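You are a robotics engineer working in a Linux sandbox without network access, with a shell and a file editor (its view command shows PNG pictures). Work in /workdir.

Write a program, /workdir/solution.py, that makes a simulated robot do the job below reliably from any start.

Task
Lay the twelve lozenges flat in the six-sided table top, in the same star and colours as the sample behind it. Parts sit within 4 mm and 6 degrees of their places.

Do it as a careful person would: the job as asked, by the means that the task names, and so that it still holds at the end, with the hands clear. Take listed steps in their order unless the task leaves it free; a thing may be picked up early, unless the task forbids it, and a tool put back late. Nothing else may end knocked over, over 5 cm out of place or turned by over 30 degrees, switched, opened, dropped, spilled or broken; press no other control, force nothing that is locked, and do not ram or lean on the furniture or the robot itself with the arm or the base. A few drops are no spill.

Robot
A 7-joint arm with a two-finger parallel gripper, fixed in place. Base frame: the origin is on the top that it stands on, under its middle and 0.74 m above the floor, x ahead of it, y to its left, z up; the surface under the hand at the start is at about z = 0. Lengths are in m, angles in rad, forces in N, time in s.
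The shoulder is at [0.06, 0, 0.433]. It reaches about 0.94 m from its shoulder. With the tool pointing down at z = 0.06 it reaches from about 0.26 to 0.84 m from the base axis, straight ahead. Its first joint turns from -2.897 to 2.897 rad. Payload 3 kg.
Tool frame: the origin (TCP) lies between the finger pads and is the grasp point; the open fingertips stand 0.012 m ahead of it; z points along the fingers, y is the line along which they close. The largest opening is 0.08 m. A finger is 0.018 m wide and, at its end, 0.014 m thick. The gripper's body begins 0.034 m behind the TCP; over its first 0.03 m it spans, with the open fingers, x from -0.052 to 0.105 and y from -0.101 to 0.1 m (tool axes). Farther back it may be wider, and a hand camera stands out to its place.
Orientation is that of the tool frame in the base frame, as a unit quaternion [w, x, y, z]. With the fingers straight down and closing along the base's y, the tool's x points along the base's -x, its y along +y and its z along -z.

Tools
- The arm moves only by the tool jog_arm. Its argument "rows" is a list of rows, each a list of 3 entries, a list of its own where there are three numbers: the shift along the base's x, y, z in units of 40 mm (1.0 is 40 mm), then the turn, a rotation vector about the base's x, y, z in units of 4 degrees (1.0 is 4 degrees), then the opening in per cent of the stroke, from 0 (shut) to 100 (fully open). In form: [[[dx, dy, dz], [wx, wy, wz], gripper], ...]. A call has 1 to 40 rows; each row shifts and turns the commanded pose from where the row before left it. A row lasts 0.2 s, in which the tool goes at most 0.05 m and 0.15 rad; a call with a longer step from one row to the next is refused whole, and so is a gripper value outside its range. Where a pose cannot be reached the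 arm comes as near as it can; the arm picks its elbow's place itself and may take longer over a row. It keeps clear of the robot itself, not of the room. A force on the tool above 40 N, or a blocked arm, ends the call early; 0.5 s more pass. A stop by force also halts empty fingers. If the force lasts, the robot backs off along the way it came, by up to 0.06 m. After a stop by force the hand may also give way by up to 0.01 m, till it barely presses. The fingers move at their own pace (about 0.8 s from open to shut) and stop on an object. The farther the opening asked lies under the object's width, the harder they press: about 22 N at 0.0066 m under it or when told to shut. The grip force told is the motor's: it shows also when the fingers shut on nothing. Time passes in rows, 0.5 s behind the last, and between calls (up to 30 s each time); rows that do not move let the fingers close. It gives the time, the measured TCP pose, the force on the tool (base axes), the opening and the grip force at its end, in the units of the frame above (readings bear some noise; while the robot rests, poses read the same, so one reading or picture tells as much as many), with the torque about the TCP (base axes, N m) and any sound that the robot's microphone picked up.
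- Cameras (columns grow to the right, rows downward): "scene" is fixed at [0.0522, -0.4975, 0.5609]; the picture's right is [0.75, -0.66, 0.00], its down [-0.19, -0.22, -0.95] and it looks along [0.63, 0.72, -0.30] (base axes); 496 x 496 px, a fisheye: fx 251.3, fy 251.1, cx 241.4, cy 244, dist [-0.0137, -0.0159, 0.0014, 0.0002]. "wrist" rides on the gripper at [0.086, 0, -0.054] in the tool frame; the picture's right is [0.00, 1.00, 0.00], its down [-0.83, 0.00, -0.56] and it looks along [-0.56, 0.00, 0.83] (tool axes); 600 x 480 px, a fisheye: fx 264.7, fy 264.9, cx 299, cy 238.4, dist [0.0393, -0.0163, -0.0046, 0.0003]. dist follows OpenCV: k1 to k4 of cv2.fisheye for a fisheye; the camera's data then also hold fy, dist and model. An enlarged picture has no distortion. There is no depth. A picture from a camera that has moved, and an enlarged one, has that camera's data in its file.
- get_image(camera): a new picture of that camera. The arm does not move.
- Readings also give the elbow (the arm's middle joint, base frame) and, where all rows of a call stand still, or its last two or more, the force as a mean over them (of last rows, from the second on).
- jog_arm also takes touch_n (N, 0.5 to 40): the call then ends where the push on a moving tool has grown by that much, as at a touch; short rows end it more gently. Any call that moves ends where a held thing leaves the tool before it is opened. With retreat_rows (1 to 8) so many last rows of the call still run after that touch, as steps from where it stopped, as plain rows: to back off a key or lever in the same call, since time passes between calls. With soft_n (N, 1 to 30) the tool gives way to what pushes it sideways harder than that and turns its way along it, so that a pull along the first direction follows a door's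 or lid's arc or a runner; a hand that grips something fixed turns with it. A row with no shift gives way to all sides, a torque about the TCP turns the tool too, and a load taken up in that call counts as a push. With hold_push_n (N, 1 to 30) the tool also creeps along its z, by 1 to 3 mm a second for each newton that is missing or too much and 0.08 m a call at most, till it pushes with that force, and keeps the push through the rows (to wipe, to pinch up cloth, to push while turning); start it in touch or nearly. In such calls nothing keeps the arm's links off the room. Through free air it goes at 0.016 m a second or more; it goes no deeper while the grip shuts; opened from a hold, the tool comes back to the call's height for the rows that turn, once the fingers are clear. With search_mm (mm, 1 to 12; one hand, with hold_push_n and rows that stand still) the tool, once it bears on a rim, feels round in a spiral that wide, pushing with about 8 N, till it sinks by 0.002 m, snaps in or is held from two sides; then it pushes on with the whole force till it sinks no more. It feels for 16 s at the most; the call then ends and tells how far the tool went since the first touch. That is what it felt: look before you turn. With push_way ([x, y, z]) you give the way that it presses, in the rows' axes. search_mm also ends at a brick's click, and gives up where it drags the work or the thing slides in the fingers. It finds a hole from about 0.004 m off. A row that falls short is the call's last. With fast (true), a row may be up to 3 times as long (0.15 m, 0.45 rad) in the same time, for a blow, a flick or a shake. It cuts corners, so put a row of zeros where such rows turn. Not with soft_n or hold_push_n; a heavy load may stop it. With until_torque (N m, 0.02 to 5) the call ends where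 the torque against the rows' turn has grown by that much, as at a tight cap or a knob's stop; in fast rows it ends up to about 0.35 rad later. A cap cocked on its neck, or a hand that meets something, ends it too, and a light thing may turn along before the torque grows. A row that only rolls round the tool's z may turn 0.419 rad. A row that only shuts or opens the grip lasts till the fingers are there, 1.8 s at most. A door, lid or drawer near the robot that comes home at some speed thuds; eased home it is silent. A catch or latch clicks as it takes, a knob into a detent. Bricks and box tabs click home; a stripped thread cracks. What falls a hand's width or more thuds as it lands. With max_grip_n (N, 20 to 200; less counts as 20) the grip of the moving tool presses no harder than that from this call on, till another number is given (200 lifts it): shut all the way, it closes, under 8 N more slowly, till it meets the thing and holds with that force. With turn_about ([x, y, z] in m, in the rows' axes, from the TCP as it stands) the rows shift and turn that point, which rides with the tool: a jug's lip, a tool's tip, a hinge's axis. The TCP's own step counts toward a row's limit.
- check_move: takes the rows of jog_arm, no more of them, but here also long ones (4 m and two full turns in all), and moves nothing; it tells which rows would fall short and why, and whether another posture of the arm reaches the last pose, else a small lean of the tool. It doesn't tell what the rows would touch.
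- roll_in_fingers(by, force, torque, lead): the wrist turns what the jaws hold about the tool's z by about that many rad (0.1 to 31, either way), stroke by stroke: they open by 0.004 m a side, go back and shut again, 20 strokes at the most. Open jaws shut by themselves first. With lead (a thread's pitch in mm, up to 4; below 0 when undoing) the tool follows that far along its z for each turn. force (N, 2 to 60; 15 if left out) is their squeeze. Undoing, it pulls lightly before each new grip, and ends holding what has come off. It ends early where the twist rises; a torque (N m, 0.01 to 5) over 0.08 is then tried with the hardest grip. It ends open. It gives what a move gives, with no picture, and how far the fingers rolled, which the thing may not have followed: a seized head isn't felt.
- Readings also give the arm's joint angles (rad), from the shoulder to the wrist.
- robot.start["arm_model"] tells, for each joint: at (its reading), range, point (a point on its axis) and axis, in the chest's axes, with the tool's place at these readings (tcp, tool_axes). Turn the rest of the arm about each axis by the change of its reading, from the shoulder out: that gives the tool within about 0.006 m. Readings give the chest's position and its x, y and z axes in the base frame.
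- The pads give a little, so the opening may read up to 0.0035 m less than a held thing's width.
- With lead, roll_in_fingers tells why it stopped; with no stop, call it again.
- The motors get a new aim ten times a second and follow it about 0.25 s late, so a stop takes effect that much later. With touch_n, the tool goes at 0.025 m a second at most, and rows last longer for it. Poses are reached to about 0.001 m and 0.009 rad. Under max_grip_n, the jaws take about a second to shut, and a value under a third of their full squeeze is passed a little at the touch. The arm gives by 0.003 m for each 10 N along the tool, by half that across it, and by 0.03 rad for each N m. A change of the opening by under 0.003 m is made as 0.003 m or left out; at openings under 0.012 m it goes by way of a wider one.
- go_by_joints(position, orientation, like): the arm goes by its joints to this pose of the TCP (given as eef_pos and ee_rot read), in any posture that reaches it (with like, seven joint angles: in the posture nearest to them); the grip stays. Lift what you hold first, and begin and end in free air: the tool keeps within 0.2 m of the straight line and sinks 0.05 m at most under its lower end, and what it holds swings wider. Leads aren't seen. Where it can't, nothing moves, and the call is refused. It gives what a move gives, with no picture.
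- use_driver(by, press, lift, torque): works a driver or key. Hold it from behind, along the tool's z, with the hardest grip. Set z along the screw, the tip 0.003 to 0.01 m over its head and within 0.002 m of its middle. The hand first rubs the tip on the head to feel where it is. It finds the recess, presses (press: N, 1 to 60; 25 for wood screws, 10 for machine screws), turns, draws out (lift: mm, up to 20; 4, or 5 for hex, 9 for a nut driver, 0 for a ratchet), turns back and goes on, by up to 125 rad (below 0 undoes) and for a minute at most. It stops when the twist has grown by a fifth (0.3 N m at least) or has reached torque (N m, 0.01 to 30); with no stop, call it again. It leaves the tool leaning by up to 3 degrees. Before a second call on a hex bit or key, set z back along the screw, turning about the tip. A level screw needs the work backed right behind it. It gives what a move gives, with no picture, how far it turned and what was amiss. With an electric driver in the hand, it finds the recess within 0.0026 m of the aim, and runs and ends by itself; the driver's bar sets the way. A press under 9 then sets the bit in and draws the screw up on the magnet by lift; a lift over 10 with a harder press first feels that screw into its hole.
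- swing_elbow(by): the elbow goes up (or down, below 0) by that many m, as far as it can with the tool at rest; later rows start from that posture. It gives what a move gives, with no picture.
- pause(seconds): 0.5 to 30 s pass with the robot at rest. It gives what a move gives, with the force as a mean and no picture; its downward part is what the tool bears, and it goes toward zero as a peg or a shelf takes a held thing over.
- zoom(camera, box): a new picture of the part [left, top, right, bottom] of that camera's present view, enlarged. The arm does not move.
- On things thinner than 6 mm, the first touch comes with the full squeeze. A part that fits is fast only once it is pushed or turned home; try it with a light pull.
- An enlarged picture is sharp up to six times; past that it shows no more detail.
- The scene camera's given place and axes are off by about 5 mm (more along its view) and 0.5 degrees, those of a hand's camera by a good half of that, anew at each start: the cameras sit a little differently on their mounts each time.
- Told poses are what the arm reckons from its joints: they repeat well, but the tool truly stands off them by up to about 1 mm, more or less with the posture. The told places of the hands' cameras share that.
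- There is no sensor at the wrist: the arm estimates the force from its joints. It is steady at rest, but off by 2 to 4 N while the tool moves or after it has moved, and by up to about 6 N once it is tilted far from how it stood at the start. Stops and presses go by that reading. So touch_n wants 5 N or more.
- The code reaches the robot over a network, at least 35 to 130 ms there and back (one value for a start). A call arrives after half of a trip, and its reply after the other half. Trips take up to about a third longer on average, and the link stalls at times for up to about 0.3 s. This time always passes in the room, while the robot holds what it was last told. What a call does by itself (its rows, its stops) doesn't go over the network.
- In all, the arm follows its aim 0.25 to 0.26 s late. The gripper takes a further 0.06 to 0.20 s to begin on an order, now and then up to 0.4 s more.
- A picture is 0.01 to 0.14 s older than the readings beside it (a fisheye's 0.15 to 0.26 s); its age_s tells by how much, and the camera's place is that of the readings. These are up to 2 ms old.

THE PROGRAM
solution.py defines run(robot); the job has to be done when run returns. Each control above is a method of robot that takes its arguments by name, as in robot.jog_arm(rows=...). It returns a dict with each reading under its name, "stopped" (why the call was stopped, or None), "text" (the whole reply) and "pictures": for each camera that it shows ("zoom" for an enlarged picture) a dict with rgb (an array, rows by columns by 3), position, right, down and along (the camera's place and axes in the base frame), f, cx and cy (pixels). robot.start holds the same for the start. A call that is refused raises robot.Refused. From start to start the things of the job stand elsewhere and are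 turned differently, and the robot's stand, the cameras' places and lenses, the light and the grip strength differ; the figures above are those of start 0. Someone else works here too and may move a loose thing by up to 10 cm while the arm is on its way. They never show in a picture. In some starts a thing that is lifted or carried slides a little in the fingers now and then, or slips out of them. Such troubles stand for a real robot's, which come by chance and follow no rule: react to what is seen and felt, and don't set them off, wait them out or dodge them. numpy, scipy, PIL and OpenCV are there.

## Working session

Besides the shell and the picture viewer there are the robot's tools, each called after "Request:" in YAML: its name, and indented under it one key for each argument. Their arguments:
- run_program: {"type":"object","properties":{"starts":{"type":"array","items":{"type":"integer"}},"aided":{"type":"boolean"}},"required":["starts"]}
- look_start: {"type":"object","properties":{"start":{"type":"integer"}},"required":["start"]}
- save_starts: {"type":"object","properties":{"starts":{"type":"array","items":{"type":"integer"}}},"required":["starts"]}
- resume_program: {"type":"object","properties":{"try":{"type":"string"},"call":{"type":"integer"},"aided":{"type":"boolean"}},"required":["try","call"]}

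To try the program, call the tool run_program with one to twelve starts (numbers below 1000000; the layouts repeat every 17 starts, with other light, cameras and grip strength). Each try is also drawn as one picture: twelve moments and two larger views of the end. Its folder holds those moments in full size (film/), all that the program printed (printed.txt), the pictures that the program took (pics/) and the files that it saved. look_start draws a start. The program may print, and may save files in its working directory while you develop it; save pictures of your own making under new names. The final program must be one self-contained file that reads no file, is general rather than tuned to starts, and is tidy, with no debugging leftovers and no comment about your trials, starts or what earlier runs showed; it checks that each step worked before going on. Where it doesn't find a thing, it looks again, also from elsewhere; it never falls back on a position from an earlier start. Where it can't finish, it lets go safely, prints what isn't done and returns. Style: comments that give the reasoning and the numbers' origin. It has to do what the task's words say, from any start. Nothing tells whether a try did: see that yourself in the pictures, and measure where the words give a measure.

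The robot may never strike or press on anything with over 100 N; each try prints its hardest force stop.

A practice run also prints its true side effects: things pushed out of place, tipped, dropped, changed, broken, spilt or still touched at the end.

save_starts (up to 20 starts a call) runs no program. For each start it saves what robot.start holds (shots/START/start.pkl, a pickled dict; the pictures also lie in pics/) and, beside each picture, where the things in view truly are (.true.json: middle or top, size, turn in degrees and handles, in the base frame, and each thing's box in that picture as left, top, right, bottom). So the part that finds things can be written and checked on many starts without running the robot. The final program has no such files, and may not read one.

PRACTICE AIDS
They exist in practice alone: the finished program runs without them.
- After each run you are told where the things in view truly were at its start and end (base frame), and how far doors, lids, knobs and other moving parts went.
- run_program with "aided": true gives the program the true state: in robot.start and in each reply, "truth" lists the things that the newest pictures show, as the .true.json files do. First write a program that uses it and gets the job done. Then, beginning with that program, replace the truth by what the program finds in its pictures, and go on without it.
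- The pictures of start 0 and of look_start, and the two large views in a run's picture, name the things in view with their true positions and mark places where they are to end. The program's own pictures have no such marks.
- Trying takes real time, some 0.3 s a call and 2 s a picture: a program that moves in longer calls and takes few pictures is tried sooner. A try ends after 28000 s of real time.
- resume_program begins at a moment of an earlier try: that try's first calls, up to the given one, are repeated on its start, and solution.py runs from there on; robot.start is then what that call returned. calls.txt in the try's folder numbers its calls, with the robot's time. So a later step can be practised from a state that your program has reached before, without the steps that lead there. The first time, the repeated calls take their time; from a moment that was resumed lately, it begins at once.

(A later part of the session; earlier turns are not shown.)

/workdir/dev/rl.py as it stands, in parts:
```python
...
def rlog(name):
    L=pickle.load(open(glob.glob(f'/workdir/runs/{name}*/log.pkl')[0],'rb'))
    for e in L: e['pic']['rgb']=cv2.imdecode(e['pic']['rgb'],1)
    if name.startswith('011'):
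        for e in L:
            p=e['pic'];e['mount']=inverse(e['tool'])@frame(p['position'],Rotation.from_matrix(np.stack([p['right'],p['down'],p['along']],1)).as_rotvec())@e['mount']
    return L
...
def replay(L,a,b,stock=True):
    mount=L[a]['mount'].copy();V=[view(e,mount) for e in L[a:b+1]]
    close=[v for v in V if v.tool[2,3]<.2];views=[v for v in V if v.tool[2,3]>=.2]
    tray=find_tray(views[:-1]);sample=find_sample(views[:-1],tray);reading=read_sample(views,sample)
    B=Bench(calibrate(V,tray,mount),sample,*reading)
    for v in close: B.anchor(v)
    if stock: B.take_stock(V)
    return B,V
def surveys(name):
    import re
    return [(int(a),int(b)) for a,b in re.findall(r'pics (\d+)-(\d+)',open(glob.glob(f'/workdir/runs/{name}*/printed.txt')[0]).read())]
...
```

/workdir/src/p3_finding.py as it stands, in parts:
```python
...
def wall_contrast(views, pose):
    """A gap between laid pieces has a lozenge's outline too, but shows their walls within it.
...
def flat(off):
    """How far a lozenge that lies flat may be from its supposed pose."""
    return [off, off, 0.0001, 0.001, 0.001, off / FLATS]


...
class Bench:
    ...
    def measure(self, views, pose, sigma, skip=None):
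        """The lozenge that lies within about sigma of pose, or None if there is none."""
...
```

View /tmp/v/a.png

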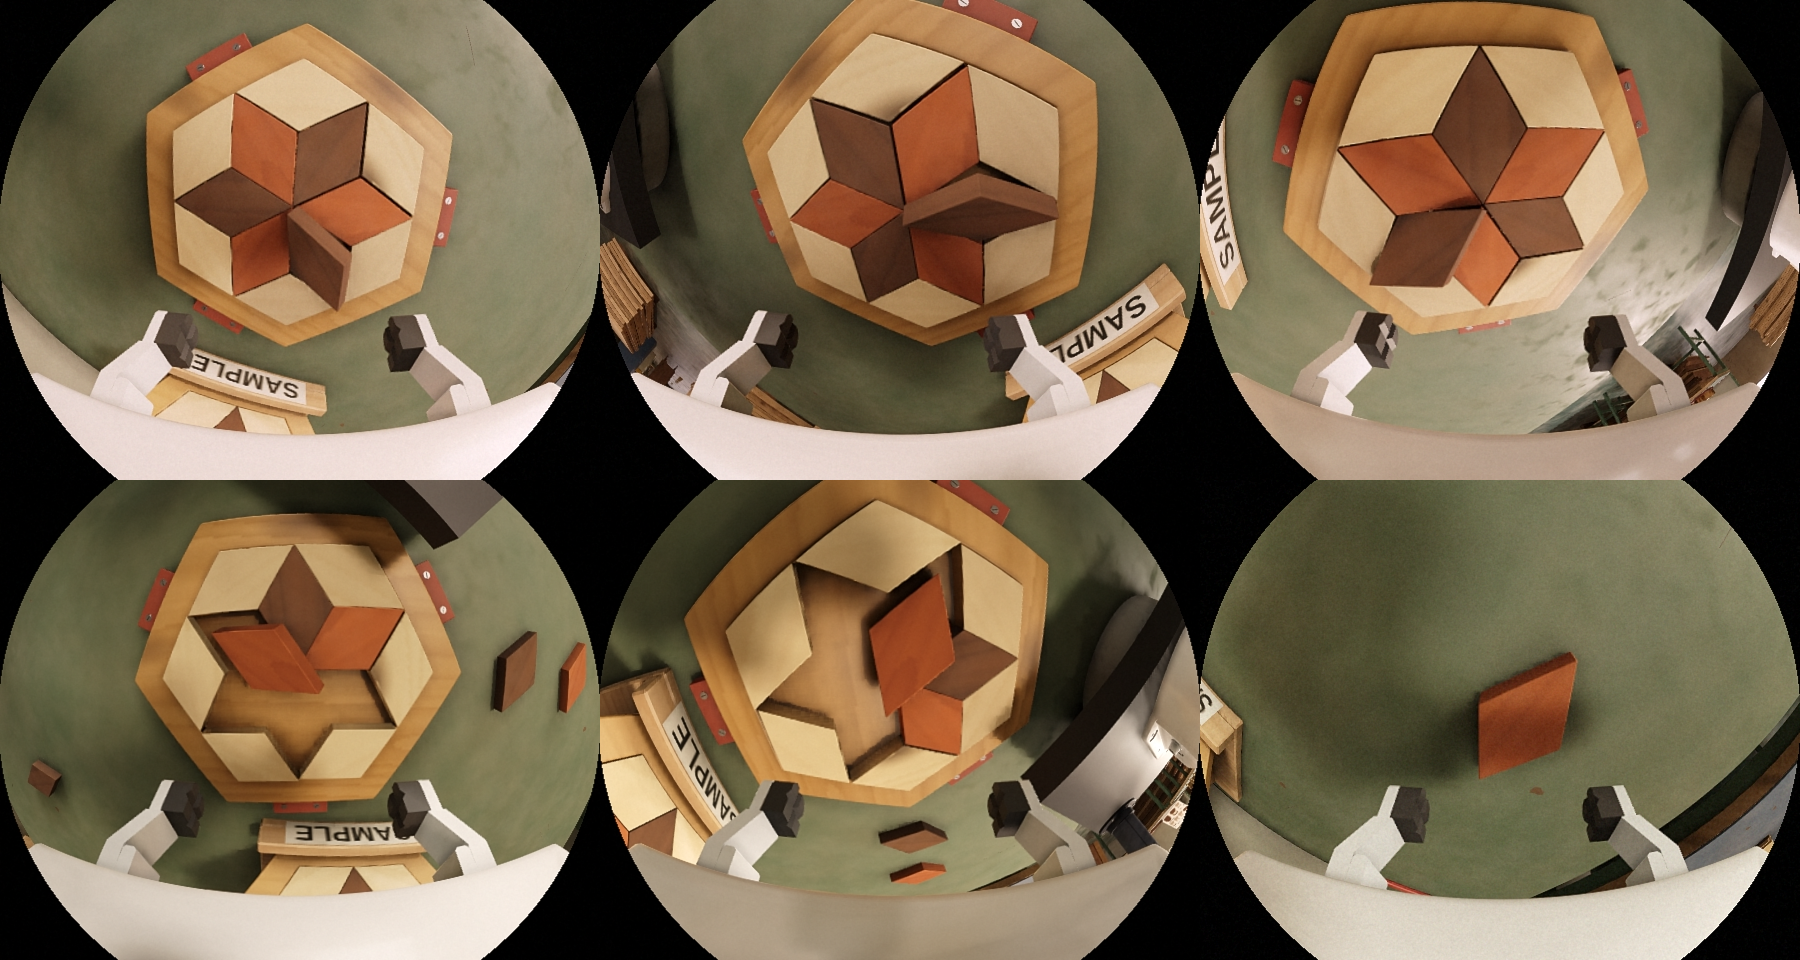

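```bash
cd /workdir/dev && cat > t_b.py <<'EOF'
from rl import *
for name,idx in (('012_start3',[0,1]),('013_start0',[2,3,4]),('013_start6',[1,3]),('013_start2',[2,3]),('011_start7',[2])):
    L=rlog(name);S=surveys(name)
    for i in idx:
        B,V=replay(L,*S[i],False);o=[]
        for k,c in enumerate(B.cells):
            p=B.measure(V,c.pose,flat(.0015))
            if p is None: continue
            o.append('%d:%.2f/%.2f/%.2f'%(k,wall_contrast(V,p.pose),p.uneven,p.support))
        print(name,i,' '.join(o))
EOF
time python t_b.py
```

```text
012_start3 0 0:0.16/0.03/1.00 1:0.06/0.03/0.96 2:0.05/0.03/0.92 3:0.05/0.03/1.00 4:0.34/0.08/1.00 5:0.17/0.06/1.00 6:1.41/0.15/0.88 7:0.20/0.07/1.00 8:0.12/0.05/1.00 9:0.10/0.07/1.00 10:0.11/0.07/1.00 11:0.24/0.09/0.99
012_start3 1 0:0.17/0.03/1.00 1:0.08/0.03/0.96 2:0.04/0.03/0.92 3:0.07/0.03/1.00 4:0.34/0.08/1.00 5:0.16/0.06/1.00 6:0.21/0.10/1.00 7:0.16/0.08/1.00 8:0.12/0.05/0.99 9:0.14/0.07/1.00 10:0.09/0.08/1.00 11:0.20/0.11/1.00
013_start0 2 0:0.27/0.07/1.00 1:0.08/0.05/0.96 2:0.10/0.06/0.90 3:0.04/0.05/1.00 4:0.21/0.06/1.00 5:0.18/0.06/1.00 8:0.11/0.08/1.00 9:0.23/0.10/0.99 10:0.10/0.09/1.00 11:0.23/0.11/1.00
013_start0 3 0:0.26/0.05/1.00 1:0.08/0.04/0.96 2:0.09/0.06/0.88 3:0.06/0.06/1.00 4:0.23/0.06/1.00 5:0.12/0.06/1.00 6:0.31/0.11/0.95 7:2.50/0.20/0.96 8:0.07/0.07/1.00 9:0.16/0.10/1.00 10:0.10/0.09/0.99 11:0.23/0.11/1.00
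013_start0 4 0:0.18/0.07/0.93 1:0.07/0.09/0.83 2:0.12/0.05/0.87 3:0.07/0.04/1.00 4:0.22/0.05/1.00 5:0.12/0.07/1.00 6:0.49/0.12/0.93 8:0.10/0.14/0.84 9:0.16/0.10/1.00 10:0.11/0.09/1.00 11:0.24/0.11/0.99
013_start6 1 0:0.15/0.08/1.00 1:0.06/0.08/0.97 2:0.06/0.07/0.93 3:0.07/0.08/1.00 4:0.22/0.09/1.00 5:0.21/0.11/1.00 8:0.08/0.13/1.00 9:0.18/0.12/1.00 10:0.21/0.09/0.98 11:0.29/0.18/1.00
013_start6 3 0:0.18/0.08/1.00 1:0.04/0.08/0.97 2:0.09/0.08/0.94 3:0.15/0.08/1.00 4:0.27/0.10/1.00 5:0.18/0.11/1.00 6:0.23/0.14/1.00 7:0.19/0.14/1.00 8:0.16/0.12/1.00 9:0.13/0.12/1.00 10:0.12/0.11/0.98 11:0.20/0.16/0.99
013_start2 2 0:0.42/0.09/1.00 1:0.09/0.09/0.96 2:0.08/0.07/0.94 3:0.08/0.08/1.00 4:0.12/0.09/1.00 5:0.11/0.08/1.00 9:0.27/0.13/0.97 10:0.17/0.12/0.99 11:0.29/0.17/0.96
013_start2 3 0:0.33/0.10/1.00 1:0.13/0.08/0.96 2:0.07/0.07/0.93 3:0.12/0.07/1.00 4:0.14/0.09/1.00 5:0.14/0.09/1.00 6:0.34/0.14/0.95 7:0.27/0.13/1.00 8:0.11/0.12/0.97 9:0.15/0.14/0.97 10:0.15/0.10/0.94 11:0.25/0.16/0.98
011_start7 2 0:0.09/0.04/1.00 1:0.05/0.05/1.00 2:0.07/0.05/0.91 3:0.09/0.04/1.00 4:0.29/0.06/1.00 5:0.20/0.07/1.00 6:0.16/0.08/1.00 7:0.06/0.08/0.93 8:0.15/0.07/0.94 9:0.17/0.09/1.00 10:0.14/0.10/1.00 11:0.17/0.11/0.92
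real	1m20.073s
user	1m7.183s
sys	0m0.824s
```

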